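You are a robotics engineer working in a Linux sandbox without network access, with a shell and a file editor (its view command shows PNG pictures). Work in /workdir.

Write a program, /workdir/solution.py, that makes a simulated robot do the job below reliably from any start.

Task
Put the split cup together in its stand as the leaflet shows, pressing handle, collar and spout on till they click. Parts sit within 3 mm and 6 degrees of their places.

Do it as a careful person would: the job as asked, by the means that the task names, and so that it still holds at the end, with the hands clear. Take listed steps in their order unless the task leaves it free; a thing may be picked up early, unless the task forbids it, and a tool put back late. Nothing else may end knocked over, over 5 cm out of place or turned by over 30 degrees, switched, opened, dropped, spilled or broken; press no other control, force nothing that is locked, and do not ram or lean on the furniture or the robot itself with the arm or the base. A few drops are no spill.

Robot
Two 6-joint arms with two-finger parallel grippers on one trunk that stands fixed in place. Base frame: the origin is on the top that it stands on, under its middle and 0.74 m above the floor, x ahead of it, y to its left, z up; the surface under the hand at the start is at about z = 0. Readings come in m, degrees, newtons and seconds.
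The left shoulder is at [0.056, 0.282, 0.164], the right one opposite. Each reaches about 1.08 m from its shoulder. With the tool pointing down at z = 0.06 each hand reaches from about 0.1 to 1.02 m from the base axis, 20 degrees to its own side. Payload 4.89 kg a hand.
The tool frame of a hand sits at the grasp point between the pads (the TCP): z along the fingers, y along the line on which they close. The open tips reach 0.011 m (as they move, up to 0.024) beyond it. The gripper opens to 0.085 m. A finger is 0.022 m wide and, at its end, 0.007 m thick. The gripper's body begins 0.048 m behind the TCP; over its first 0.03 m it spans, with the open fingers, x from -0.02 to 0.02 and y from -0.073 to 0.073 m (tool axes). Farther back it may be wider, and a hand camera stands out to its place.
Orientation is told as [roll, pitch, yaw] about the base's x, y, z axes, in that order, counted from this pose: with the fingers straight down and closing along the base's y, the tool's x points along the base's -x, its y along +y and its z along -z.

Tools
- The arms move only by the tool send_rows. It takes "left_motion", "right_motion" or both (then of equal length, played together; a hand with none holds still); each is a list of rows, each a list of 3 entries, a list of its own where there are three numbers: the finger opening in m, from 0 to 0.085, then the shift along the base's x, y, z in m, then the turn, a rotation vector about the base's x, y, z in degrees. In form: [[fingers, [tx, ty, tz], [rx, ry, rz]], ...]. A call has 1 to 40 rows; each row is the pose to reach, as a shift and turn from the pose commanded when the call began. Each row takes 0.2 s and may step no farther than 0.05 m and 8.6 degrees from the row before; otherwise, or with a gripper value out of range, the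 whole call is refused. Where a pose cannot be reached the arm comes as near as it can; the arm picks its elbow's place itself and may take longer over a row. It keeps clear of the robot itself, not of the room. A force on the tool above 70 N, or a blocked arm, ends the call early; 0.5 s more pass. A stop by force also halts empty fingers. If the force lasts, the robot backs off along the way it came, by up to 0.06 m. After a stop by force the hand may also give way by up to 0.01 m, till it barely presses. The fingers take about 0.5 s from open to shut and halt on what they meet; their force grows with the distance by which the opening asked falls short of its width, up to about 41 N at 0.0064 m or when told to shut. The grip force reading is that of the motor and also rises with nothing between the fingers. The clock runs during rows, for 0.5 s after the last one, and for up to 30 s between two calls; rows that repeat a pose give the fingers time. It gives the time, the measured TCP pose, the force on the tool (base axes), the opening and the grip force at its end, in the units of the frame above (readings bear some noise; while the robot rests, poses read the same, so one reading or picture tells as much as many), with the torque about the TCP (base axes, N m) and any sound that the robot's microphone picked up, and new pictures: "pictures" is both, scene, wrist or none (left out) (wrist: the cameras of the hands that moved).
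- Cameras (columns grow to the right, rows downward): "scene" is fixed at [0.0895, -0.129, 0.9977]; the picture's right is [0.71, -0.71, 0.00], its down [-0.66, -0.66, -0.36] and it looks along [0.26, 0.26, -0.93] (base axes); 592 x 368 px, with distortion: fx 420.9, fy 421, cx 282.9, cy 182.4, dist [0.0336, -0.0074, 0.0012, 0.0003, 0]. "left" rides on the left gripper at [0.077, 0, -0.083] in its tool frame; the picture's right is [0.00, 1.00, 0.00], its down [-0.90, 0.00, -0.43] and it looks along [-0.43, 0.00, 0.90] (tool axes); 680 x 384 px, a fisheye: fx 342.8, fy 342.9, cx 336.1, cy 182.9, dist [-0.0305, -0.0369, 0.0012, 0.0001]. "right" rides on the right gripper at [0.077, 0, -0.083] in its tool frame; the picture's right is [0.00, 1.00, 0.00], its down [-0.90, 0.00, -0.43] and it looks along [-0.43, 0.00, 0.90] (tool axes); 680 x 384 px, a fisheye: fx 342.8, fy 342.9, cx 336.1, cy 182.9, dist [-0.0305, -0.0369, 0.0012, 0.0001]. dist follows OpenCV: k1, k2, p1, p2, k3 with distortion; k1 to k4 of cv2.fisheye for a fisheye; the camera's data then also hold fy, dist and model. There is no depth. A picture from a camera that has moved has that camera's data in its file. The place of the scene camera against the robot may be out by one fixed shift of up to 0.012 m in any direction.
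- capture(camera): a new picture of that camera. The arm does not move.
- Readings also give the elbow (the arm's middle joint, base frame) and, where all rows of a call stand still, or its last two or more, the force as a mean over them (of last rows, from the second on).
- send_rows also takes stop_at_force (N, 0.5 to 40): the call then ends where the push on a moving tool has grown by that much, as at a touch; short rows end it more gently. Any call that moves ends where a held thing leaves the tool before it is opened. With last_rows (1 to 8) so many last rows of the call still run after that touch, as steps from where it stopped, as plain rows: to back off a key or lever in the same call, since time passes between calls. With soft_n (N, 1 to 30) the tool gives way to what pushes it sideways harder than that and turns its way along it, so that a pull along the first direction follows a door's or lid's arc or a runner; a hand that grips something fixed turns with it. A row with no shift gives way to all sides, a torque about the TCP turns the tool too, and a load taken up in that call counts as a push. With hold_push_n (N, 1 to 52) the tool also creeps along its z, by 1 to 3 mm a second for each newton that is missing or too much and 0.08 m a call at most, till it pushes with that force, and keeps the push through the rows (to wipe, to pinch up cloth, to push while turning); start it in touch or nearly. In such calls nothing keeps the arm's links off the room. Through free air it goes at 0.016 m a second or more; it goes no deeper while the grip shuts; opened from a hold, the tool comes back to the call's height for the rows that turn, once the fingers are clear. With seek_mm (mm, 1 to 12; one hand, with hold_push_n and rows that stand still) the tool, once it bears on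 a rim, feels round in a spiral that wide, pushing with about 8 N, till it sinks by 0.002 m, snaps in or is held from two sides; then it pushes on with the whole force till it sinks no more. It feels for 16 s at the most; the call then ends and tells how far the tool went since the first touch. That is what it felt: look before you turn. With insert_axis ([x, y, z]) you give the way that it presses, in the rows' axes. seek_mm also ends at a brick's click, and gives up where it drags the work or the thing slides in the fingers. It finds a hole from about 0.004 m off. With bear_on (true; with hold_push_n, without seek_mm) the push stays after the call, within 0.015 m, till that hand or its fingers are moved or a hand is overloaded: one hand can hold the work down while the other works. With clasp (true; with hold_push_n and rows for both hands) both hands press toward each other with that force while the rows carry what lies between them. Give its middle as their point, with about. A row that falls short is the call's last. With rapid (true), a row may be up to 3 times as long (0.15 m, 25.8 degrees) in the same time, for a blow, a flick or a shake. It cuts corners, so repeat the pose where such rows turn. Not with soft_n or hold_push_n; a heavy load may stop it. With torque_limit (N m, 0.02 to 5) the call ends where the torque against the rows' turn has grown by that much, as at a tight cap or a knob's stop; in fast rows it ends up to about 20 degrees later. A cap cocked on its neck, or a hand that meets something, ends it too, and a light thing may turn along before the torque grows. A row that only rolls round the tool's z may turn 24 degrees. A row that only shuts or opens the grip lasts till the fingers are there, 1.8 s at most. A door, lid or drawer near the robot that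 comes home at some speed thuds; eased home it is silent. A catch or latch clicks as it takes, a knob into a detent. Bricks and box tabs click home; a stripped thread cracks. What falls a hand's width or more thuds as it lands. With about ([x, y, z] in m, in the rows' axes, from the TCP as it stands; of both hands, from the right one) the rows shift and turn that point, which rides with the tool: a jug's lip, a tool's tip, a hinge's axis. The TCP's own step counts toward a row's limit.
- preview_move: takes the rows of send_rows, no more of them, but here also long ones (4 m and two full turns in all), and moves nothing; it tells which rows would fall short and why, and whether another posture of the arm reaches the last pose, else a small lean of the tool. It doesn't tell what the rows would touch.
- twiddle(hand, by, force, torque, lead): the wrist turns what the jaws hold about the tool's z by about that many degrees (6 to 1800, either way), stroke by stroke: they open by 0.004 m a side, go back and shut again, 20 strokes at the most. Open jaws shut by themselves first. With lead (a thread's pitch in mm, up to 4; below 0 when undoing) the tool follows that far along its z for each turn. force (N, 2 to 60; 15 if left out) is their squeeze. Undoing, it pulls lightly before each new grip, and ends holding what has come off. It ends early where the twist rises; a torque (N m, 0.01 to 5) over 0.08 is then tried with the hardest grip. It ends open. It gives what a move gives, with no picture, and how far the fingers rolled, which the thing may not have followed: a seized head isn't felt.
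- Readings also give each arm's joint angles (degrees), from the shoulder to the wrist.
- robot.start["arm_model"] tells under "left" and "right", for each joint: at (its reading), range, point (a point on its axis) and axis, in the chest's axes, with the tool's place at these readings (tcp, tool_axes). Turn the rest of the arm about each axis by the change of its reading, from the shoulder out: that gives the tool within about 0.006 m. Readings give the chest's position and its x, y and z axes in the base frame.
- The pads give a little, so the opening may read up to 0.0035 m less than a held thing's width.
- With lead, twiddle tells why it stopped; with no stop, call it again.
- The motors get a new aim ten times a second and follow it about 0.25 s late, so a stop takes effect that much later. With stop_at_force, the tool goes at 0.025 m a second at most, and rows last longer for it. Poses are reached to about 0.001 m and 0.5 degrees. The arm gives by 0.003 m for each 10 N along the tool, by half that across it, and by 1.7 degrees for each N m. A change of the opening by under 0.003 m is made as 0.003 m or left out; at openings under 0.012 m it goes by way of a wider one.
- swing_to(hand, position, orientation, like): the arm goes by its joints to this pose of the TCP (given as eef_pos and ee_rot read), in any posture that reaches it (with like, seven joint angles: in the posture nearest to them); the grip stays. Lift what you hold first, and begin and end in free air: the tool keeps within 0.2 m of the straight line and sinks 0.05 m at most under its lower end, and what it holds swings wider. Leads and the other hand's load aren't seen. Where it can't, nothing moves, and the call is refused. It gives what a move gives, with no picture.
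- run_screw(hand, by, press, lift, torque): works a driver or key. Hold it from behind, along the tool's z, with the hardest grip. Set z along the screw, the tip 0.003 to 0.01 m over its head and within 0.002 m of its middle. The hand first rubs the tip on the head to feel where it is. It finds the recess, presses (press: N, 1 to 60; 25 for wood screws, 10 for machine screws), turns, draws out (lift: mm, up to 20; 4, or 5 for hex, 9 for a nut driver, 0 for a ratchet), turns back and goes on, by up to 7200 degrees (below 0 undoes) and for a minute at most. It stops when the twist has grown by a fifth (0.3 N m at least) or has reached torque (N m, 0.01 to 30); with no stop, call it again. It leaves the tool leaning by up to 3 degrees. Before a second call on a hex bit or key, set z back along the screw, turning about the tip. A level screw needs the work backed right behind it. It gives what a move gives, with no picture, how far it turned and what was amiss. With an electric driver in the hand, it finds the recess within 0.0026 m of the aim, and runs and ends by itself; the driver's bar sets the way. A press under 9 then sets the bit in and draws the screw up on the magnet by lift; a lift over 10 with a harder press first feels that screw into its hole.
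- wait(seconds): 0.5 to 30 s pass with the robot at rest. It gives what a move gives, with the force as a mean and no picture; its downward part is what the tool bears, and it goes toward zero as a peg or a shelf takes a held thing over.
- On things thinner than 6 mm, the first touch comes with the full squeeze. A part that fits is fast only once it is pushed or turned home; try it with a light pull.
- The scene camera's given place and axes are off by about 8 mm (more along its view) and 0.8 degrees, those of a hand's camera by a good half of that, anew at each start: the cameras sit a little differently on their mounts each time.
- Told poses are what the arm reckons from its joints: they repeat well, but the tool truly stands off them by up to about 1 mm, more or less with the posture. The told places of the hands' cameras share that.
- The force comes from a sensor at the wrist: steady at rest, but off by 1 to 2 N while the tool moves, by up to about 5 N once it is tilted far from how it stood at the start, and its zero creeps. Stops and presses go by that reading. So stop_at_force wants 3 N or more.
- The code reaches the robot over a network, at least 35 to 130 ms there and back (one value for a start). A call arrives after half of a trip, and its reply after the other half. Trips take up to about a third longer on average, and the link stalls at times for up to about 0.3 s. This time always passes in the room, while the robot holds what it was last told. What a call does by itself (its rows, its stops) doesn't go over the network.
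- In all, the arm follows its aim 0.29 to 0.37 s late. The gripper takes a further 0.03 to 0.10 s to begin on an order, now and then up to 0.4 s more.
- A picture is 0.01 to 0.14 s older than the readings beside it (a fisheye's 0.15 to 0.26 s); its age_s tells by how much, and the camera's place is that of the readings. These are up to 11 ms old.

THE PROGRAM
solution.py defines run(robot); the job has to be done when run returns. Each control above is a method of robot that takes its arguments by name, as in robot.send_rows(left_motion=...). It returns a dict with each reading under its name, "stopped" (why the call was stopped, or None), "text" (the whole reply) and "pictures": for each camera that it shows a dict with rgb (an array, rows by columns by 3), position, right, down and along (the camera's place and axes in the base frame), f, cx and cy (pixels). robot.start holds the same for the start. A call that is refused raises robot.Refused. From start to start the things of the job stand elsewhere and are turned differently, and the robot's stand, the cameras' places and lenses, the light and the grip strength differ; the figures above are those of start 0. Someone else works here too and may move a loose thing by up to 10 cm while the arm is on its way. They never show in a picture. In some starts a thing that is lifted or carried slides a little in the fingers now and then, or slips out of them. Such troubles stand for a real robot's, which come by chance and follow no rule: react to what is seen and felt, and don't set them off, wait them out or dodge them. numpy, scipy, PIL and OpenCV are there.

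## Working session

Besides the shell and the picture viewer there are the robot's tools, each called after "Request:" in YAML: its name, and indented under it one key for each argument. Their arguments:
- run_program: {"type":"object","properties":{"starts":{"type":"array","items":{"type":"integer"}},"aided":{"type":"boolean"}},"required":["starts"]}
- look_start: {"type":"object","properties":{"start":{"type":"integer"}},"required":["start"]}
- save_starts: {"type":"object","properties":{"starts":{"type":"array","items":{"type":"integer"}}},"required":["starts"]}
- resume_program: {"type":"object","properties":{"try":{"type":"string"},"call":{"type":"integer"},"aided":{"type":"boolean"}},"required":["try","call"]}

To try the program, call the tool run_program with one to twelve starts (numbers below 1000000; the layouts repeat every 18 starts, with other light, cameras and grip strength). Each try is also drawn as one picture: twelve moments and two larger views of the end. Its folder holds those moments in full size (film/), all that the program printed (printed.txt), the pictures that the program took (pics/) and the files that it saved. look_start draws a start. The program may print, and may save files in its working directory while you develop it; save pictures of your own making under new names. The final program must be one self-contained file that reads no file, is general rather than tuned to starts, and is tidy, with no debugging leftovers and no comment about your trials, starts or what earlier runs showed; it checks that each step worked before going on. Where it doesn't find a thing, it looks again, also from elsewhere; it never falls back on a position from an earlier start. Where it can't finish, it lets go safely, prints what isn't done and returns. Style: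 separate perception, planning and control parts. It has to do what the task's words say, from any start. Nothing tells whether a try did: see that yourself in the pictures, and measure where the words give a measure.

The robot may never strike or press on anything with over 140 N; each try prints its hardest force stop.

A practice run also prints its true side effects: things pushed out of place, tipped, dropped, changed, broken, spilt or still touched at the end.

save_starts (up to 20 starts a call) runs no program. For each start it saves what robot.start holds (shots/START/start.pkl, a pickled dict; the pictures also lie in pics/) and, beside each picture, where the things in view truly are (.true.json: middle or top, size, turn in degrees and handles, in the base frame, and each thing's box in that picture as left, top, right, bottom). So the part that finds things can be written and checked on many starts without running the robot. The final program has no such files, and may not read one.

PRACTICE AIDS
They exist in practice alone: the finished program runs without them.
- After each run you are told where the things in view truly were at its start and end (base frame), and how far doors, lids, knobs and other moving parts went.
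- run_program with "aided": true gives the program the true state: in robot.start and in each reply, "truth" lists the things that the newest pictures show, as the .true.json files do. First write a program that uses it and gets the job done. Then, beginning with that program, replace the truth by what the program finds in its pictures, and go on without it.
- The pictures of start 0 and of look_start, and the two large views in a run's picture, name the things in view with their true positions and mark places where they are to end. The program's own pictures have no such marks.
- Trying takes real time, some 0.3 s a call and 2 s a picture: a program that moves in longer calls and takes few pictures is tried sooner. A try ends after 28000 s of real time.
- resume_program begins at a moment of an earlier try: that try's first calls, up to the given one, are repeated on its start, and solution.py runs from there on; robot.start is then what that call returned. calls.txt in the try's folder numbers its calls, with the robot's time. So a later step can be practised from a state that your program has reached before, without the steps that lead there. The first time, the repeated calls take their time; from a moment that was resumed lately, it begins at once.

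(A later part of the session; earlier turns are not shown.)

```bash
cd /workdir && cat src/40_scene.py
```

```text
# ======================================================================================
# Perception, part 3: what is known of the scene
# ======================================================================================

KIT = ("cup", "collar", "handle", "spout", "lid", "long divider", "medium divider", "medium divider",
       "short divider", "short divider")


def swaying(views, scale=2):
    return [view.sway.expect(scale * np.array(SWAY), prior=np.eye(4)) for view in views]


def squared(plate):
    """A held plate's pose, turned flat against the pads and set midway between them."""
    axes = plate.pose[:3, :3]
    closing = max([*axes.T, *-axes.T], key=lambda axis: axis @ Y)
    attitude = pose_of(axes=Rotation.align_vectors([Y], [closing])[0].as_matrix() @ axes)
    return centred(plate.shape, attitude, plate.middle * [1, 0, 1])


def best_start(kind, hand, poses, views, others, spread, frame):
    """Fits a part from each of the poses and returns the best fit. The first pose is favoured."""
    trials = [Body(kind, pose, hand).expect(spread, frame) for pose in poses]
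    for trial in trials:
        fit(views, [trial], others, COARSE)
    merits = [merit(views, trial, others) for trial in trials]
    merits[0] *= 1.1
    return trials[int(np.argmax(merits))].pose


class Scene:
    """The stand and what is fixed with it, the loose parts, the fitted ones and the one in a hand."""

    def __init__(self):
        self.stand = self.held = self.last_seen = None
        self.fixtures, self.loose, self.fitted = [Body("mast", np.eye(4))], [], []
        self.fallen = set()

    def bodies(self, without=None):
        return [body for body in (*self.fixtures, *self.loose, *self.fitted) if body is not without]

    def in_sight(self, *without):
        """All that can hide something in a picture."""
        bodies = [body for body in (*self.bodies(), self.held) if body not in (None, *without)]
        return [body for body in bodies if body.shape.colour != "room"]

    def load(self, hand):
        return self.held if self.held and self.held.hand == hand else None

    def mate(self, kind):
        return next(body for body in (self.stand, *self.fitted) if body.kind == kind)

    def inside(self, points):
        """Whether points lie over the part of the table where the kit can be."""
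        if self.stand is None:
            return (points[..., 0] > 0.05) & (points[..., 0] < 0.65) & (np.abs(points[..., 1]) < 0.6)
        local = carry(inverse(self.stand.pose), points)
        return (np.abs(local[..., 0] - 0.03) < 0.58) & (local[..., 1] > -0.4) & (local[..., 1] < 0.21)

    def anchor(self, stand):
        self.stand, self.last_seen = stand.expect(None), stand.middle
        self.fixtures[1:] = [stand, Body("board", stand.pose), Body("room", stand.pose)]

    def missing(self):
        known = Counter(body.kind for body in (*self.loose, *self.fitted, self.held) if body)
        return list((Counter(KIT) - known).elements())

    def find(self, kind, views, **options):
        """Adds a part of this kind to the loose ones, if the pictures show one that isn't known yet."""
        part = search(kind, views, self.in_sight(), self.inside, **options)
        if part is not None:
            corners = carry(part.pose, part.shape.corners)
            sunk = min(body.shape.clearance(carry(inverse(body.pose), corners), np.zeros(len(corners)), 0)
                       for body in self.fixtures)
            part.pose = moved(part.pose, -sunk * Z)
            part.views = [view for view in views if shows(view, part, self.in_sight())]
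            self.loose.append(part)

    def forget(self, part, where):
        self.loose, self.fitted = ([body for body in group if body is not part] for group in (self.loose, self.fitted))
        self.held, self.last_seen = None if part is self.held else self.held, where

    def track(self, part, view):
        """Brings a part at rest up to date from a new picture. Returns False if that shows it isn't there."""
        others = self.in_sight(part, self.held)
        if hidden(view, part, others):
            return True
        trial = Body(part.kind, part.pose).expect_resting(1.5, 2, 2.5, 1)
        fit([view], [trial], others, FINE)
        if trial.support < 0.4 or not shows(view, trial, others):
            return False
        earlier = [old for old in part.views[-3:] if shows(old, trial, others)]
        part.pose, part.views = trial.pose, earlier + [view]
        fit(part.views, [part.expect_resting(2, 3, 3, 1.5)], others, FINE, swaying(earlier, 1))
        return True

    def gauge_held(self, views, mate=None, afresh=False):
        """Measures the held part, and the part that takes it, against the stand. Returns whether it was seen.

        Afresh, it also tries the poses into which the part may have slid in the fingers.
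        """
        held, spread, pads = self.held, (1.5, 4, 1.5, 3, 1, 3), shift(z=15 * MM)
        if "divider" in held.kind:
            held.pose, spread = squared(held), (0.6, 4, 0.3, 3, 0.6, 3)
        if afresh:
            slid = [shift(z=drop * MM) @ pads @ turn(Y, angle) @ inverse(pads) @ held.pose
                    for drop in (0, 7) for angle in (0, -9, 9, -20, 20, -33, 33)]
            held.pose = best_start(held.kind, held.hand, slid, views, self.in_sight(held), spread, pads)
        bodies = [held.expect(spread, pads)] + ([self.stand] if mate else [])
        if mate not in (None, self.stand):
            bodies.append(mate.expect_resting(0.15, 1.2, 1, 0.3, mate.seat))
        fit(views, bodies, self.in_sight(*bodies), COARSE, swaying(views) if mate else [])
        if afresh and held.kind in self.fallen:
            held.pose = likelier_pose(held, views, self.in_sight(held))
        return held.support > 0.4 and held.evidence > 15

    def gauge_placed(self, part, views):
        """A part that was let go over its seat, as the pictures show it there or on the way down, or None."""
        others, highest = self.in_sight(part), (part.pose - part.seat)[2, 3] + 3 * MM
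        starts = [moved(part.seat, height * Z) for height in np.arange(0, highest, 7 * MM)]
        pose = best_start(part.kind, None, starts, views, others, (2, 2, 2, 1.5, 1.5, 4), pose_of(part.middle))
        found = Body(part.kind, pose).expect_resting(2, 2, 1.5, 4)
        fit(views, [found, self.stand], self.in_sight(part, self.stand), FINE, swaying(views))
        coloured = agreement(views, found, others).get(part.shape.colour, 0) > 0.4
        return found if coloured and found.support > 0.25 and found.evidence > 15 else None
```

```bash
cd /workdir && cat src/70_control.py src/80_job.py
```

```text
# ======================================================================================
# Control: turning poses into rows, and reading the robot
# ======================================================================================

class Mishap(Exception):
    """A move went wrong in a way that a new look and a new plan may mend."""


class NoWay(Mishap):
    """A move was not begun, as no clear way was found for it."""


class Stuck(Exception):
    """The job can't be carried further."""


class Driver:
    """Sends the moves. It listens for a click, and keeps an estimate of each hand's commanded pose, its aim."""
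    STEP, TURN = 35 * MM, 6.5

    def __init__(self, robot):
        self.robot, self.reading = robot, robot.start
        self.opening = {hand: min(self.gap(hand), WIDE) for hand in HANDS}
        self.aim = {hand: self.tool(hand) for hand in HANDS}
        self.gripping, self.clicked, self.blocked_at = set(), False, {hand: [] for hand in HANDS}
        chest = pose_of(robot.start["chest position"], np.transpose(robot.start["chest axes"]))
        self.arms = {hand: Arm(robot.start["arm_model"][hand], chest) for hand in HANDS}

    def tool(self, hand):
        axes = Rotation.from_euler("xyz", self.reading[hand + "_ee_rot"], degrees=True).as_matrix()
        return pose_of(self.reading[hand + "_eef_pos"], axes * [-1, 1, -1])

    def joints(self, hand):
        return np.array(self.reading[hand + "_joint angles"])[self.arms[hand].real]

    def gap(self, hand):
        return self.reading[hand + "_finger_gap"]

    def holds(self, hand):
        return hand in self.gripping and self.gap(hand) > 1.2 * MM

    def note(self, reading):
        self.reading = reading
        heard = [line for line in reading["text"].splitlines() if line.startswith("heard")]
        self.clicked |= any("snap" in line or "click" in line for line in heard)

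    def send(self, hand, poses, **options):
        """One call with a row for each pose. Returns why it was stopped, or None."""
        aim = self.aim[hand]
        rows = [[self.opening[hand], (pose[:3, 3] - aim[:3, 3]).tolist(),
                 Rotation.from_matrix(pose[:3, :3] @ aim[:3, :3].T).as_rotvec(degrees=True).tolist()] for pose in poses]
        try:
            self.note(self.robot.send_rows(**{hand + "_motion": rows}, **options))
        except self.robot.Refused as refusal:
            raise Mishap(f"a move was refused: {refusal}") from None
        distance, angle = apart(self.tool(hand), poses[-1])
        followed = not self.reading["stopped"] and distance < 2 * MM and angle < 1.5
        self.aim[hand] = between(poses[-1], self.tool(hand), 0.35 if followed else 1)
        return self.reading["stopped"]

    def rows_along(self, hand, path, step):
        """Poses for the rows of a move along the path, which starts and ends gently."""
        path = [self.aim[hand], *path]
        legs = [max(np.divide(apart(a, b), (step, self.TURN))) + 1e-6 for a, b in zip(path, path[1:])]
        lengths = np.cumsum([0, *legs])
        count = int(lengths[-1]) + 3
        speeds = np.minimum(np.minimum(np.arange(1, count + 1), np.arange(count, 0, -1)), 2.5)
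        speeds = np.r_[speeds[:count // 2], np.full(max(0, int(np.ceil(lengths[-1] - speeds.sum() / 2.5))), 2.5),
                       speeds[count // 2:]]
        marks = np.interp(np.cumsum(speeds) * lengths[-1] / speeds.sum(), lengths, np.arange(len(path)))
        return [between(path[int(m)], path[min(int(m) + 1, len(path) - 1)], m % 1) for m in marks]

    def follow(self, hand, path, step=STEP, **options):
        """Moves along the path in as few calls as the limits allow. Returns why it was stopped, or None."""
        rows = self.rows_along(hand, path, step)
        while rows:
            count = len(list(itertools.takewhile(lambda pose: apart(self.aim[hand], pose)[1] < 120, rows[:38])))
            stopped = self.send(hand, rows[:count] + 2 * [rows[count - 1]], **options)
            if hand in self.gripping and not self.holds(hand):
                raise Mishap("the part slipped out of the fingers")
            if stopped:
                return stopped
            distance, angle = apart(self.tool(hand), rows[count - 1])
            if distance > 10 * MM or angle > 4:
                return "the arm fell short"
            rows = rows[count:]
        return None

    def move(self, hand, path, step=STEP):
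        """Moves along a path that should be free. If it runs into something, it comes a little way back."""
        way = [self.aim[hand], *path]
        stopped = self.follow(hand, path, step) if path else None
        if stopped and "blocked" in stopped:
            self.blocked_at[hand].append(self.joints(hand))
            reached = int(np.argmin([np.divide(apart(pose, self.tool(hand)), (step, self.TURN)).sum() for pose in way]))
            self.follow(hand, way[max(reached - 4, 0):max(reached, 1)][::-1], 10 * MM)
        if stopped:
            raise Mishap(f"the {hand} arm did not get through ({stopped})")

    def back_off(self, hand, distance=STANDOFF):
        """Draws the empty hand back along its fingers; the robot may stop once as they come free."""
        goal = backed_off(self.aim[hand], distance)
        if self.follow(hand, [goal], 10 * MM):
            self.move(hand, [goal], 10 * MM)

    def trim(self, hand, tool, point):
        """Creeps on till the point, which rides with the tool, reads as where this tool pose puts it."""
        self.move(hand, [tool], 4 * MM)
        for _ in range(4):
            error = carry(tool, point) - carry(self.tool(hand), point)
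            if np.hypot(*error[:2]) < 0.25 * MM:
                return
            self.send(hand, 2 * [moved(self.aim[hand], 0.7 * error * [1, 1, 0])])

    def feel(self, hand, way, force, step=5 * MM):
        """Shifts the tool slowly by this vector. Returns whether it met something first."""
        stopped = self.follow(hand, [moved(self.aim[hand], way)], step, stop_at_force=force)
        if stopped and not any(word in stopped for word in ("force", "blocked")):
            raise Mishap(stopped)
        return bool(stopped)

    def fingers(self, hand, opening):
        self.opening[hand] = float(opening)
        self.gripping.discard(hand)
        self.send(hand, 3 * [self.aim[hand]])

    def grip(self, hand):
        self.fingers(hand, 0)
        self.gripping.add(hand)

    def push(self, hand, force):
        """Presses along the fingers with the force for a few seconds."""
        self.send(hand, 15 * [self.aim[hand]], hold_push_n=force)

    def wipe(self, hand, way, force):
        """Shifts the tool slowly by this vector while it bears down with the force."""
        self.follow(hand, [moved(self.aim[hand], way)], 4 * MM, hold_push_n=force, insert_axis=[0, 0, -1])

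    def seek(self, hand):
        """Feels round for the way down with what the hand holds. Returns how far it sank."""
        before = self.tool(hand)[2, 3]
        self.send(hand, 3 * [self.aim[hand]], hold_push_n=8, seek_mm=3, insert_axis=[0, 0, -1])
        return before - self.tool(hand)[2, 3]

    def rest(self):
        self.note(self.robot.wait(seconds=0.5))

    def pictures(self, hands):
        """Lets the arms come to rest, then takes these hands' pictures."""
        self.rest()
        return [np.asarray(self.robot.capture(camera=hand)["pictures"][hand]["rgb"]) for hand in hands]


# ======================================================================================
# The job
# ======================================================================================

NUDGES = [np.zeros(3)] + [reach * MM * radial(angle + 45 * ring) for ring, reach in enumerate((0.9, 1.6))
                          for angle in (90, 270, 0, 180)]
ATTEMPTS = 15


class Job:
    def __init__(self, robot):
        self.driver, self.scene = Driver(robot), Scene()
        self.cameras = {hand: Camera(robot.start["pictures"][hand], hand, self.driver.tool(hand)) for hand in HANDS}
        self.planner = Planner(self.driver, self.scene, self.cameras)
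        self.to_do, self.unheard = list(LEAFLET), []
        self.grasp = self.taken_from = None
        self.just_fell, self.setbacks = False, 0

    # ---- getting about ----

    def park(self, *hands):
        """Takes those of the hands that are empty out of the way, as far as they can get there."""
        for hand in hands + hands[:-1]:
            if not self.scene.load(hand):
                with contextlib.suppress(Mishap):
                    self.driver.move(hand, self.planner.route(hand, self.planner.refuges[hand][0]) or [])

    def travel(self, hand, *postures):
        """Takes the arm to the first posture, with the other arm out of the way of all of them."""
        legs = None if any(joints is None for joints in postures) else self.planner.trip(hand, *postures)
        if legs is None:
            raise NoWay(f"there is no clear way for the {hand} arm")
        for mover, route in legs:
            self.driver.move(mover, route)

    def travel_to(self, hand, *tools):
        self.travel(hand, *map(self.driver.arms[hand].solve, tools))

    # ---- looking ----

    def look(self, *hands, balance=False):
        pictures = self.driver.pictures(hands)
        tools, gaps = ({hand: read(hand) for hand in HANDS} for read in (self.driver.tool, self.driver.gap))
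        for hand, rgb in zip(hands, pictures) if balance else ():
            self.cameras[hand].balance(rgb)
        return [View(self.cameras[hand], rgb, tools, gaps) for hand, rgb in zip(hands, pictures)]

    def open_wide(self, hand):
        if self.driver.opening[hand] < WIDE:
            self.driver.fingers(hand, WIDE)

    def look_from(self, hand, target, azimuth, slant, distance, **options):
        """A list with the picture from there, or an empty one if the hand can't get there."""
        try:
            self.travel(hand, self.planner.lookout(hand, target, azimuth, slant, distance))
        except Mishap:
            return []
        self.open_wide(hand)
        return self.look(hand, **options)

    def look_over(self, place):
        """Pictures of a place from above and from two sides, about at right angles."""
        views, azimuths = [], []
        for slant, distance in ((0, 0.36), (35, 0.3), (35, 0.3)):
            for hand, azimuth in self.planner.bearings(place):
                if all(50 < abs(wrap(azimuth - earlier)) < 130 for earlier in azimuths):
                    seen = self.look_from(hand, place, azimuth, slant, distance)
                    if seen:
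                        views, azimuths = views + seen, [azimuth] * (slant > 0)
                        break
        return views

    def watch(self, hand, tools, shape, pose):
        """Brings the hand's camera to where it sees a part that the other hand works on."""
        postures = self.planner.watching(hand, tools, self.driver.gap(OTHER[hand]), shape, pose)
        for joints in postures[3 * self.setbacks:] + postures[:3 * self.setbacks]:
            route = self.planner.route(hand, joints)
            if route is not None:
                self.driver.move(hand, route)
                return self.open_wide(hand)

    def survey(self):
        """Finds the stand, calibrates both cameras on it, and finds the parts."""
        sides = ((1, "left"), (-1, "right"))
        for x, y in ((0.31, 0.22), (0.36, 0.08), (0.45, 0.3), (0.22, 0.1)):
            views = [view for side, hand in sides
                     for view in self.look_from(hand, np.array([x, side * y, 0]), 0, 0, 0.42, balance=True)]
            found = [search("stand", [view], [], self.scene.inside) for view in views]
            stand = max(filter(None, found), key=lambda body: body.support, default=None)
            if stand is not None:
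                break
        else:
            raise Stuck("the stand is not to be seen")
        self.scene.anchor(stand)
        for side, hand in sides:
            for azimuth, slant, distance in ((90, 20, 0.3), (160, -5, 0.3), (45, 42, 0.27)):
                tries = (self.look_from(hand, stand.middle + side * 0.04 * Y, side * (swing - azimuth), slant, distance)
                         for swing in (0, -15, 15, -30, 30))
                views += next(filter(None, tries), [])
            self.park(hand)
        calibrate(views, stand, self.scene.inside)
        self.scene.anchor(stand)
        for kind in KIT:
            self.scene.find(kind, views)

    def locate(self, step):
        """The loose part for this step. If one is missing, looks where it last was, then all over the table."""
        scene, spot = self.scene, self.scene.last_seen * [1, 1, 0]
        grid = carry(scene.stand.pose, [(x, y, 0) for y in (0, -0.2, 0.12) for x in (-0.22, 0.22, 0, -0.4, 0.4)])
        places = [spot, *sorted(grid, key=lambda place: np.linalg.norm(place - spot))]
        hints = [raised(self.seats(step)[0], height) for height in np.arange(0, step.entry + MM, 7 * MM)]
        while step.kind in scene.missing():
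            if not places:
                raise Stuck(f"no {step.kind} is to be seen")
            self.park(*HANDS)
            scene.find(step.kind, self.look_over(places.pop(0)), mislaid=True, hints=hints)
        return [part for part in scene.loose if part.kind == step.kind][-1]

    # ---- taking hold ----

    def seats(self, step):
        return [self.scene.mate(step.mate).pose @ seat for seat in step.seats]

    def held_pose(self):
        return self.driver.tool(self.scene.held.hand) @ self.scene.held.pose

    def close_on(self, part, hand, grasp):
        """Goes in from the standoff and grips the part."""
        driver, tool = self.driver, part.pose @ grasp.pose
        driver.move(hand, [backed_off(tool, 40 * MM), backed_off(tool, 28 * MM)], 10 * MM)
        met = driver.feel(hand, (tool - driver.aim[hand])[:3, 3], 8)
        if not met or apart(driver.tool(hand), tool)[0] < 2.5 * MM:
            driver.grip(hand)
            if driver.holds(hand) and -4.5 * MM < driver.gap(hand) - grasp.width < 3 * MM:
                return
            driver.fingers(hand, grasp.opening)
        driver.back_off(hand)
        raise Mishap(f"the fingers did not get hold of the {part.kind}")

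    def reach_for(self, part, ways):
        """Takes a hand to the standoff of the first of these grasps that it can get to. A tried grasp is less liked."""
        for hand, grasp in ways:
            self.planner.spurned[hand, grasp] += 0.5
            self.driver.opening[hand] = grasp.opening
            with contextlib.suppress(NoWay):
                self.travel_to(hand, backed_off(part.pose @ grasp.pose), part.pose @ grasp.pose)
                return hand, grasp
        raise NoWay(f"there is no way to take the {part.kind}")

    def approach(self, part, ways):
        """Reaches for a part at rest and makes sure of its pose from close by."""
        hand, grasp = self.reach_for(part, ways)
        if not self.scene.track(part, *self.look(hand)):
            raise Mishap(f"the {part.kind} is not seen where it was")
        return hand, grasp

    def drag(self, part):
        """Draws a part to a freer place, with the fingertips on top of it."""
        driver, ways = self.driver, self.planner.ways_to_drag(part)
        hand, touch = self.approach(part, ways)
        tool = part.pose @ touch.pose
        driver.move(hand, [backed_off(tool, 30 * MM), tool], 8 * MM)
        if driver.feel(hand, -10 * MM * Z, 4, 2 * MM):
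            driver.wipe(hand, ways[hand, touch], 5)
            part.pose = moved(part.pose, ways[hand, touch])
        driver.back_off(hand)

    def pick(self, step, part):
        """Grips the part and lifts it. One that can't be taken as it lies is dragged out for the next attempt."""
        driver, scene = self.driver, self.scene
        try:
            hand, grasp = self.approach(part, self.planner.ways_to_pick(part, step, self.seats(step)))
            self.close_on(part, hand, grasp)
        except NoWay:
            self.drag(part)
            raise Mishap(f"the {part.kind} had to be dragged clear first") from None
        finally:
            scene.forget(part, part.middle)
        self.planner.spurned.clear()
        scene.held, self.grasp, self.taken_from = Body(part.kind, inverse(grasp.pose), hand), grasp, part.pose
        driver.clicked, self.setbacks = False, 0
        if driver.feel(hand, LIFT * Z, 35):
            self.let_go()
            raise Mishap(f"the {part.kind} does not come free")

    def setback(self, trouble):
        """Ends this attempt. The next is watched from elsewhere; after three, the part is set down to be taken anew."""
        self.setbacks += 1
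        if self.setbacks >= 3:
            self.set_down()
        raise Mishap(trouble)

    def gauge_held(self, mate=None, afresh=False):
        """Measures how the part lies in the fingers. If that is far from what was planned for, the plan is void."""
        scene, views = self.scene, self.look(*HANDS)
        held, before = scene.held, scene.held.pose
        if not self.driver.holds(held.hand):
            raise Mishap("the part slipped out of the fingers")
        if not (scene.gauge_held(views, mate, afresh) or not afresh and scene.gauge_held(views, mate, True)):
            held.pose = before
            self.setback(f"the {held.kind} can't be made out in the hand")
        self.grasp = replace(self.grasp, pose=inverse(held.pose))
        if apart(before, held.pose)[1] > 10:
            raise Mishap(f"the {held.kind} has turned in the fingers")

    def hand_over(self, step):
        """Passes the held part to the other hand, which takes it by where it can be fitted."""
        driver, scene = self.driver, self.scene
        giver, taker, kind = scene.held.hand, OTHER[scene.held.hand], scene.held.kind
        plans = self.planner.handovers(giver, self.grasp, step, self.seats(step), scene.bodies())
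        for plan in itertools.islice(plans, 4):
            with contextlib.suppress(NoWay):
                self.travel_to(giver, plan.pose @ self.grasp.pose)
                self.reach_for(Body(kind, self.held_pose()), [(taker, plan.grasp)])
                break
        else:
            self.set_down(elsewhere=True)
            raise Mishap(f"there is no way to pass the {kind} to the other hand")
        self.gauge_held(afresh=True)
        part = Body(kind, self.held_pose())
        scene.track(part, *self.look(taker))
        self.close_on(part, taker, plan.grasp)
        scene.held = Body(kind, inverse(plan.grasp.pose), taker)
        driver.fingers(giver, self.grasp.opening)
        self.grasp = plan.grasp
        driver.back_off(giver)
        self.park(giver)

    def let_go(self):
        """Opens the fingers and draws back."""
        held = self.scene.held
        self.scene.forget(held, carry(self.held_pose(), held.shape.middle))
        self.driver.fingers(held.hand, self.grasp.opening)
        self.driver.back_off(held.hand)

    def set_down(self, elsewhere=False):
        """Sets the held part down where it was taken from or on a free spot."""
        held, bodies = self.scene.held, self.scene.bodies()
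        spots = [spot for pose in (self.taken_from, self.held_pose())
                 for spot in self.planner.free_spots(held.kind, pose)]
        for pose in [*spots, self.taken_from] if elsewhere else [self.taken_from, *spots]:
            if self.planner.can_grasp(held.hand, self.grasp, pose, bodies):
                with contextlib.suppress(NoWay):
                    self.travel_to(held.hand, raised(pose @ self.grasp.pose, LIFT), pose @ self.grasp.pose)
                    break
        self.driver.feel(held.hand, -self.driver.tool(held.hand)[2, 3] * Z, 4)
        self.scene.fallen.add(held.kind)
        self.let_go()

    # ---- fitting ----

    def line_up(self, step, seat, nudge, afresh):
        """Brings the held part in line with its seat, just over what takes it. Returns the seat as now seen."""
        driver, held = self.driver, self.scene.held
        for _ in range(4):
            self.gauge_held(self.scene.mate(step.mate), afresh)
            pose, afresh = self.held_pose(), False
            seat = nearest_seat(step, self.seats(step), pose)
            distance, angle = apart(raised(seat, step.entry + HOVER), pose)
            if distance < 1.5 * MM and angle < 1:
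                break
            approach = [raised(seat, step.entry + HOVER + rise) @ inverse(held.pose) for rise in (3 * MM, 0)]
            driver.move(held.hand, approach, 5 * MM)
        ready = raised(seat @ pose_of(nudge), step.entry + 3 * MM) @ inverse(held.pose)
        driver.trim(held.hand, ready, carry(inverse(ready), raised(seat, step.entry)[:3, 3]))
        return seat

    def lower(self, step, seat):
        """Feels the held part down, and round about where it catches. Returns whether it got in."""
        driver, hand = self.driver, self.scene.held.hand

        def height():
            return off_seat(step, seat, self.held_pose())[0]

        if not driver.feel(hand, -min(10 * MM, height() - step.let_go) * Z, 6, 1.5 * MM):
            driver.feel(hand, -(height() - step.let_go + 2 * MM * (not step.let_go)) * Z, 6, 3 * MM)
        sinking = not step.let_go
        while sinking and height() > step.deep_enough:
            sinking = driver.seek(hand) > 1.5 * MM
        return height() <= step.deep_enough and driver.holds(hand)

    def insert(self, step, seat):
        """Puts the held part into its seat, trying round about if it catches on the way in."""
        driver, held, hover = self.driver, self.scene.held, step.entry + HOVER
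        over, inside = (raised(seat, height) @ inverse(held.pose) for height in (hover + 9 * MM, step.let_go))
        self.travel_to(held.hand, over, inside)
        self.watch(OTHER[held.hand], [over, inside, backed_off(over)], held.shape, raised(seat, hover))
        for k, nudge in enumerate(NUDGES):
            seat = self.line_up(step, seat, nudge, afresh=k == 0)
            if self.lower(step, seat):
                return
            height = off_seat(step, seat, self.held_pose())[0]
            driver.move(held.hand, [raised(driver.aim[held.hand], hover - height)], 5 * MM)
        self.setback(f"the {held.kind} does not go in")

    def press(self, part, forces):
        """Pushes the part down with the fingertips, ever harder, till it clicks. Returns whether it is felt home."""
        driver, choice = self.driver, self.planner.choose_press(part)
        if choice is None:
            return False
        hand, press = choice
        tool, home, driver.opening[hand] = part.pose @ press.pose, part.seat @ press.pose, press.opening
        self.travel_to(hand, backed_off(tool, 30 * MM), tool)
        driver.move(hand, [backed_off(tool, 15 * MM)], 10 * MM)
        met = driver.feel(hand, (home - driver.aim[hand])[:3, 3] - 3 * MM * Z, 5, 2 * MM)
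        for force in forces:
            if met and not driver.clicked:
                driver.push(hand, force)
        height = (driver.tool(hand) - home)[2, 3]
        driver.back_off(hand)
        return met and height < 2 * MM

    def seen_home(self, step, part):
        """Looks, if need be from more sides, whether a part that was let go sits in its seat."""
        scene = self.scene
        found = scene.gauge_placed(part, self.look(*HANDS)) or scene.gauge_placed(part, self.look_over(part.middle))
        home = found is not None and is_in(step, [part.seat], found.pose, 2.5 * MM)
        part.pose = found.pose if home else part.pose
        return home

    def settle(self, step, part):
        """Sees to it that a part that lies in or over its seat goes right home: by ear, by sight or else by touch."""
        for _ in range(2):
            if step.clicks and not self.driver.clicked:
                self.press(part, (20, 35, 50))
        if not self.seen_home(step, part):
            if not (step.clicks and self.driver.clicked or self.press(part, (10,))):
                raise Mishap(f"the {step.kind} does not go home")
            part.pose = part.seat
        if step.clicks and not self.driver.clicked:
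            self.unheard.append(step.kind)

    def bring_in(self, step):
        """Brings the held part into its seat, by way of the other hand if need be, and lets go. Returns its pose."""
        scene = self.scene
        for _ in range(2):
            seats = self.planner.seats_for(scene.held.hand, self.grasp, step, self.seats(step), self.held_pose())
            for seat in itertools.islice(seats, 3):
                with contextlib.suppress(NoWay):
                    self.insert(step, seat)
                    pose = self.held_pose()
                    self.let_go()
                    return pose
            self.hand_over(step)
        raise Mishap(f"there is no way to bring the {step.kind} to its place")

    def fit_part(self, step):
        """Carries the step on from where it stands."""
        scene = self.scene
        if scene.held is None:
            part, just_fell, self.just_fell = self.locate(step), self.just_fell, False
            if is_in(step, self.seats(step), part.pose, step.deep_enough if just_fell else 2.5 * MM):
                scene.forget(part, part.middle)
            else:
                self.pick(step, part)
        pose = self.bring_in(step) if scene.held else part.pose
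        seat = self.seats(step)[0]
        part = Body(step.kind, raised(seat, max(0, off_seat(step, seat, pose)[0])))
        part.seat = seat
        scene.fitted.append(part)
        try:
            self.settle(step, part)
        except Mishap:
            scene.forget(part, part.middle)
            raise

    def take_stock(self):
        """After a mishap: notes a part that has fallen, and takes the empty hands out of the way."""
        held = self.scene.held
        self.driver.rest()
        if held and not self.driver.holds(held.hand):
            self.scene.forget(held, carry(self.held_pose(), held.shape.middle))
            self.scene.fallen.add(held.kind)
            self.just_fell = True
            self.driver.fingers(held.hand, self.grasp.opening)
        self.park(*HANDS)

    def work(self):
        self.survey()
        while self.to_do:
            for _ in range(ATTEMPTS):
                try:
                    self.fit_part(self.to_do[0])
                    break
                except Mishap as mishap:
                    print(f"Trying again, as {mishap}.")
                    self.take_stock()
            else:
                raise Stuck(f"the {self.to_do[0].kind} could not be fitted")
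            self.to_do.pop(0)

    def finish(self):
        """Lets go safely and takes the hands clear."""
        with contextlib.suppress(Mishap):
            self.take_stock()
            if self.scene.held:
                self.set_down()
        self.park(*HANDS)


def run(robot):
    job = Job(robot)
    try:
        job.work()
    except (Mishap, Stuck) as trouble:
        print(f"Stopped, as {trouble}.")
    except (ArithmeticError, LookupError, ValueError) as error:
        print(f"Stopped, as a calculation failed: {error!r}.")
    job.finish()
    if job.unheard:
        print("In place, but not heard to click: " + ", ".join(job.unheard))
    print("Not fitted: " + ", ".join(step.kind for step in job.to_do) if job.to_do else "The cup is put together.")
```

```bash
cd /workdir && cat src/50_arm.py src/55_grasps.py
```

```text
# ======================================================================================
# Planning, part 1: the arms' kinematics and bulk
# ======================================================================================

HANDS = ("left", "right")
OTHER = {"left": "right", "right": "left"}
WIDE = 0.085


class Arm:
    """One arm, built from the model that the robot tells. Its links are chains of balls."""

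    def __init__(self, model, chest):
        self.real = [k for k, axis in enumerate(model["axis"]) if np.any(axis)]
        self.at = np.array(model["at"])[self.real]
        self.low, self.high = np.array(model["range"])[self.real].T + [[5], [-5]]
        self.points = carry(chest, np.array(model["point"])[self.real])
        self.axes = unit(np.array(model["axis"])[self.real]) @ chest[:3, :3].T
        self.tool_at = chest @ pose_of(model["tcp"], Rotation.from_matrix(np.transpose(model["tool_axes"])).as_matrix())
        self.screws = np.zeros((6, 4, 4))
        self.screws[:, :3, :3] = np.cross(self.axes[:, None], np.eye(3)).transpose(0, 2, 1)
        self.screws[:, :3, 3] = -np.cross(self.axes, self.points)
        self.link, self.centres, self.radii = self.bulk()

    def bulk(self):
        base, shoulder, elbow, wrist, roll, _ = self.points
        out, pitch, hand = unit(shoulder - base), unit(roll - wrist), self.tool_at[:3, 2]
        cross = roll + self.axes[4] * (self.axes[4] @ (self.tool_at[:3, 3] - roll))
        upper_end = elbow + out * (out @ (shoulder - elbow))
        chains = [
            (0, base - 0.13 * Z, base, 0.078), (1, base, base + 0.17 * out, 0.08), (1, shoulder, upper_end, 0.05),
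            (1, elbow, upper_end + 0.02 * out, 0.068),
            (2, elbow, wrist, 0.045), (2, wrist - 0.035 * pitch, wrist, 0.048),
            (3, wrist, roll, 0.045), (3, roll - 0.3 * (cross - roll), roll, 0.048), (4, roll, cross, 0.045),
            (4, cross - 0.03 * hand, cross, 0.048), (5, cross, cross + 0.08 * hand, 0.043)]
        balls = [(link, centre, radius) for link, start, end, radius in chains
                 for centre in np.linspace(start, end, int(np.linalg.norm(end - start) / (0.6 * radius)) + 2)]
        hand_balls = [((0, 0, -0.125), 0.048), ((0.08, 0, -0.1), 0.028), ((-0.04, 0, -0.1), 0.03),
                      *[((0, side * y, z), radius) for side in (-1, 1)
                        for y, z, radius in ((0.045, -0.07, 0.04), (0.04, -0.03, 0.035), (0.025, 0.005, 0.03))]]
        balls += [(6, carry(self.tool_at, centre), radius) for centre, radius in hand_balls]
        return (np.array(column) for column in zip(*balls))

    def frames(self, joints):
        """How each link has moved from the posture in which the model was told."""
        angles = ((joints - self.at) * DEG)[:, None, None]
        steps = np.eye(4) + np.sin(angles) * self.screws + (1 - np.cos(angles)) * (self.screws @ self.screws)
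        return np.array(list(itertools.accumulate(steps, np.matmul)))

    def tool(self, joints):
        return self.frames(joints)[5] @ self.tool_at

    def balls(self, joints):
        frames = self.frames(joints)[np.minimum(self.link, 5)]
        return np.einsum("nij,nj->ni", frames[:, :3, :3], self.centres) + frames[:, :3, 3]

    def first_guess(self, pose):
        """The starting posture, swung toward the pose and with the hand rolled as it asks."""
        joints = self.at.copy()
        here, there = (carry(p, -0.24 * Z) - self.points[0] for p in (self.tool_at, pose))
        aside = (self.points[4] - self.points[0]) @ self.axes[1]
        slant = [np.arcsin(np.clip(aside / np.hypot(*v[:2]), -1, 1)) / DEG for v in (here, there)]
        joints[0] += wrap(heading(there) - slant[1] - heading(here) + slant[0]) * self.axes[0, 2]
        axes = self.tool(joints)[:3, :3].T @ pose[:3, :3]
        roll = np.arctan2(axes[1, 0] - axes[0, 1], axes[0, 0] + axes[1, 1]) / DEG
        joints[5] += roll * np.sign(self.axes[5] @ self.tool_at[:3, 2])
        return joints

    def solve(self, pose, near=None):
        """Joint angles that reach the pose, continuing from near if given; None if there are none."""
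        joints = self.first_guess(pose) if near is None else near.copy()
        for _ in range(25):
            frames = self.frames(joints)
            tool = frames[5] @ self.tool_at
            error = np.r_[pose[:3, 3] - tool[:3, 3], 0.15 * np.cross(tool[:3, :3].T, pose[:3, :3].T).sum(0)]
            if np.linalg.norm(error) < 0.05 * MM:
                if near is None:
                    joints[5] = wrap(joints[5])
                return joints if np.all((joints > self.low) & (joints < self.high)) and 15 < joints[4] < 165 else None
            axes = np.einsum("nij,nj->ni", frames[:, :3, :3], self.axes)
            points = np.einsum("nij,nj->ni", frames[:, :3, :3], self.points) + frames[:, :3, 3]
            jacobian = np.hstack([np.cross(axes, tool[:3, 3] - points), 0.3 * axes]).T
            step = jacobian.T @ np.linalg.solve(jacobian @ jacobian.T + 1e-4 * np.eye(6), error) / DEG
            joints += step * min(1, 25 / np.abs(step).max())
        return None

    def self_clearance(self, centres):
        """How far the wrist and hand are from the upper arm, and the hand from the forearm."""
        gaps = cdist(centres, centres) - self.radii[:, None] - self.radii
        return min(gaps[self.link <= 1][:, self.link >= 3].min(), gaps[self.link == 2][:, self.link == 6].min())


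# ======================================================================================
# Planning, part 2: the leaflet's steps, and the ways to hold and press each part
# ======================================================================================

@dataclass
class Step:
    kind: str
    mate: str               # what takes the part
    seats: list             # where it may end in the mate's frame; all of them look the same
    entry: float            # the height over its seat at which it first meets what takes it
    let_go: float = 0.0     # the height from which it slides home by itself
    clicks: bool = False

    @property
    def deep_enough(self):
        """The height over its seat under which the part is surely in."""
        return max(self.let_go + 2.5 * MM, 0.55 * self.entry * self.clicks)


def groove(kind, offset):
    """A divider's step. It fits either way round and either way up."""
    flips = (np.eye(4), shift(z=75 * MM) @ turn(X, 180))
    seats = [shift(0, offset * MM, 4 * MM) @ turn(Z, yaw) @ flip for yaw in (0, 180) for flip in flips]
    return Step(kind, "cup", seats, 76 * MM, let_go=20 * MM)


def any_yaw(height):
    return [shift(z=height * MM) @ turn(Z, yaw) for yaw in range(0, 360, 30)]


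LEAFLET = [
    Step("cup", "stand", [np.eye(4)], 20 * MM),
    groove("long divider", 0),
    groove("medium divider", 13), groove("medium divider", -13),
    groove("short divider", 26), groove("short divider", -26),
    Step("handle", "cup", [shift(56.7 * MM, 0, 36 * MM)], 24 * MM, clicks=True),
    Step("collar", "cup", any_yaw(72), 8 * MM, clicks=True),
    Step("spout", "cup", [shift(-56.3 * MM, 0, 36 * MM)], 28 * MM, clicks=True),
    Step("lid", "collar", any_yaw(9), 7 * MM),
]


def nearest_seat(step, seats, pose):
    """The seat that takes the least turning from this pose; a round part needs none about its axis."""
    seat = min(seats, key=lambda seat: apart(seat, pose)[1])
    return seat @ turn(Z, heading((inverse(seat) @ pose)[:3, 0])) if step.kind in ("collar", "lid") else seat


def off_seat(step, seat, pose):
    """How far the part's middle is over its seat and to the side of it, and by what angle the part is turned."""
    offset = carry(pose, SHAPES[step.kind].middle) - carry(seat, SHAPES[step.kind].middle)
    return offset[2], np.hypot(*offset[:2]), apart(seat, pose)[1]


def is_in(step, seats, pose, highest):
    """Whether a part at this pose is in line with a seat and no higher over it than this."""
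    height, aside, angle = off_seat(step, nearest_seat(step, seats, pose), pose)
    return -4 * MM < height < highest and aside < 2.5 * MM and angle < 4


@dataclass(eq=False)
class Grasp:
    pose: np.ndarray        # the tool in the part's frame
    width: float
    opening: float
    cost: float = 0.0


ALL_ROUND = range(0, 360, 15)


def pinches(point, across, approach, width, depths, leans=(0,), cost=0.0, spare=9):
    """Grasps at a point, in mm, with the tips this far beyond it. The camera may be on either side."""
    grasps = []
    for depth, lean, side in itertools.product(depths, leans, (1, -1)):
        along, closing = turn(across, lean)[:3, :3] @ unit(approach), side * unit(across)
        origin = np.array(point) * MM + along * (depth * MM - fingertip(width * MM))
        pose = pose_of(origin, np.column_stack([np.cross(closing, along), closing, along]))
        grasps.append(Grasp(pose, width * MM, min((width + spare) * MM, WIDE), cost + (depths[0] - depth) / 20))
    return grasps


def radial(angle):
    return turn(Z, angle)[:3, 0]


def grasps_of(kind):
    """Batches of grasps; those that hold the part best cost least."""
    fan = (0, -15, 15, -30, 30, -45, 45)
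    if kind == "cup":
        for side in (1, -1):
            yield pinches((0, side * 40.9, 70), Y, -Z, 4.7, [10], fan)
        for x, width in ((57, 20), (-57, 16)):
            yield pinches((x, 0, 46), Y, -Z, width, [7], ALL_ROUND, 0.5)
        yield pinches((-57, 0, 46), Z, X, 28, [7], ALL_ROUND, 0.5)
        yield pinches((57, 0, 30.3), Z, X, 59.5, [7], ALL_ROUND, 0.5)
        yield pinches((56, 0, 10), Y, Z, 6, [8], fan, 0.5)
    elif kind == "handle":
        for z in (-3, -10):
            yield pinches((44.45, 0, z), X, -Z, 14.5, [6, 3, 0, -2.5], ALL_ROUND, abs(z) / 40)
            yield pinches((44.45, 0, z), Y, -Z, 17.2, [5], ALL_ROUND, 0.1)
        for x in (21, 15, 27):
            yield pinches((x, 0, 29), Z, X, 10, [6, 3, 0, -2.5], ALL_ROUND, abs(x - 21) / 40)
            yield pinches((x, 0, 29), Y, -Z, 18, [6], ALL_ROUND, 0.1)
    elif kind == "collar":
        for angle in range(0, 360, 30):
            yield pinches(40.4 * radial(angle) + 12 * Z, radial(angle), -Z, 15, [3.5], fan[:3])
            yield pinches(40.4 * radial(angle) + 8 * Z, radial(angle), Z, 15, [6], fan[:3], 0.2)
            yield pinches(41 * radial(angle) + 8 * Z, Z, -radial(angle), 16, [6], fan[:5], 0.5)
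    elif kind == "spout":
        for side in (1, -1):
            yield pinches((2, side * 14.9, 62.5), (-0.204, side * 0.979, 0), -Z, 3, [3.2], fan[:3])
            yield pinches((-19, side * 6, 60.4), Z, -side * Y, 10.5, [5, 2], fan, 0.7)
        for across, approach, width in ((X, Y, 14), (Y, X, 15.4)):
            yield pinches((0, 0, 36), across, approach, width, [6, 3, 0], ALL_ROUND, 0.5)
            yield pinches((0, 0, 10), across, approach, 9, [4, 1], ALL_ROUND, 0.8)
    elif kind == "lid":
        for angle in range(0, 180, 30):
            yield pinches((0, 0, 28), radial(angle), -Z, 23.4, [10, 5], ALL_ROUND, spare=14)
            yield pinches((0, 0, 8.5), radial(angle), Z, 78.2, [5, 2], fan[:3], 0.5)
        for angle in range(0, 360, 30):
            yield pinches(29 * radial(angle) + 5 * Z, Z, -radial(angle), 10, [6], cost=0.5)
    else:
        length = 2 * SHAPES[kind].high[0] / MM
        for side, aside in itertools.product((1, -1), (0, 15, -15)):
            yield pinches((aside, 0, 37.5 + side * 29.5), Y, -side * Z, 3, [8], fan, abs(aside) / 30)
            yield pinches((side * (length / 2 - 8), 0, 37.5 + aside), Y, -side * X, 3, [8], fan, 0.3 + abs(aside) / 30)
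            for across, width, height in ((X, length, 75), (Z, 75, length)):
                outward = side * np.cross(across, Y)
                yield pinches(37.5 * Z + 1.2 * aside * outward, across, side * Y, width, [9, 5, 2.2], fan[:5],
                              0.3 + abs(aside) / 100, spare=14)
                yield pinches(37.5 * Z + (height / 2 - 7) * outward + aside / 3 * Y, across, -outward, width, [6], fan,
                              1.5 + abs(aside) / 100)


def clear_of_part(kind, grasp):
    """Whether the open gripper has room at this grasp, with no corner of the part poking into it."""
    part, gripper = [Body(kind, np.eye(4))], hand_bodies(grasp.pose, grasp.opening)
    return clearances(gripper, part, 2 * MM)[0] > 1.5 * MM and clearances(part, gripper, 2 * MM)[0] > -MM


@functools.lru_cache(maxsize=None)
def usable_grasps(kind):
    return [grasp for batch in grasps_of(kind) for grasp in batch if clear_of_part(kind, grasp)]


def presses_of(kind):
    """Ways to set the fingertips on top of a seated part."""
    if kind == "collar":
        return [press for angle in range(0, 180, 30)
                for press in pinches((0, 0, 16), radial(angle), -Z, 72, [0], spare=0)]
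    if kind == "spout":
        return pinches((4, 0, 67.3), Y, -Z, 21, [0], spare=0)
    top = (3.5, 0, 34) if kind == "handle" else (0, 0, SHAPES[kind].high[2] / MM)
    return [] if kind == "cup" else [press for across in (X, Y) for press in pinches(top, across, -Z, 0, [0], spare=0)]


def touches_of(part):
    """Ways to bring the shut fingertips just over a part as it lies; those over its middle cost least."""
    eye, points = part.middle + Z, carry(part.pose, part.shape.flesh)
    rays = unit(points[:20] - eye)
    tops = eye + rays * cast(eye, rays, [(part.shape, part.pose)])[0][:, None]
    for top, yaw, lean in itertools.product(tops, range(0, 360, 30), (0, 25, -25, 50, -50)):
        attitude = turn(Z, yaw) @ turn(Y, 180 + lean)
        tool = moved(attitude, top + 4 * MM * Z - carry(attitude, (-np.sign(lean) * 11 * MM, 0, fingertip(0))))
        yield Grasp(inverse(part.pose) @ tool, 0.0, 0.0, np.hypot(*(top - points.mean(0))[:2]) / (20 * MM))
```

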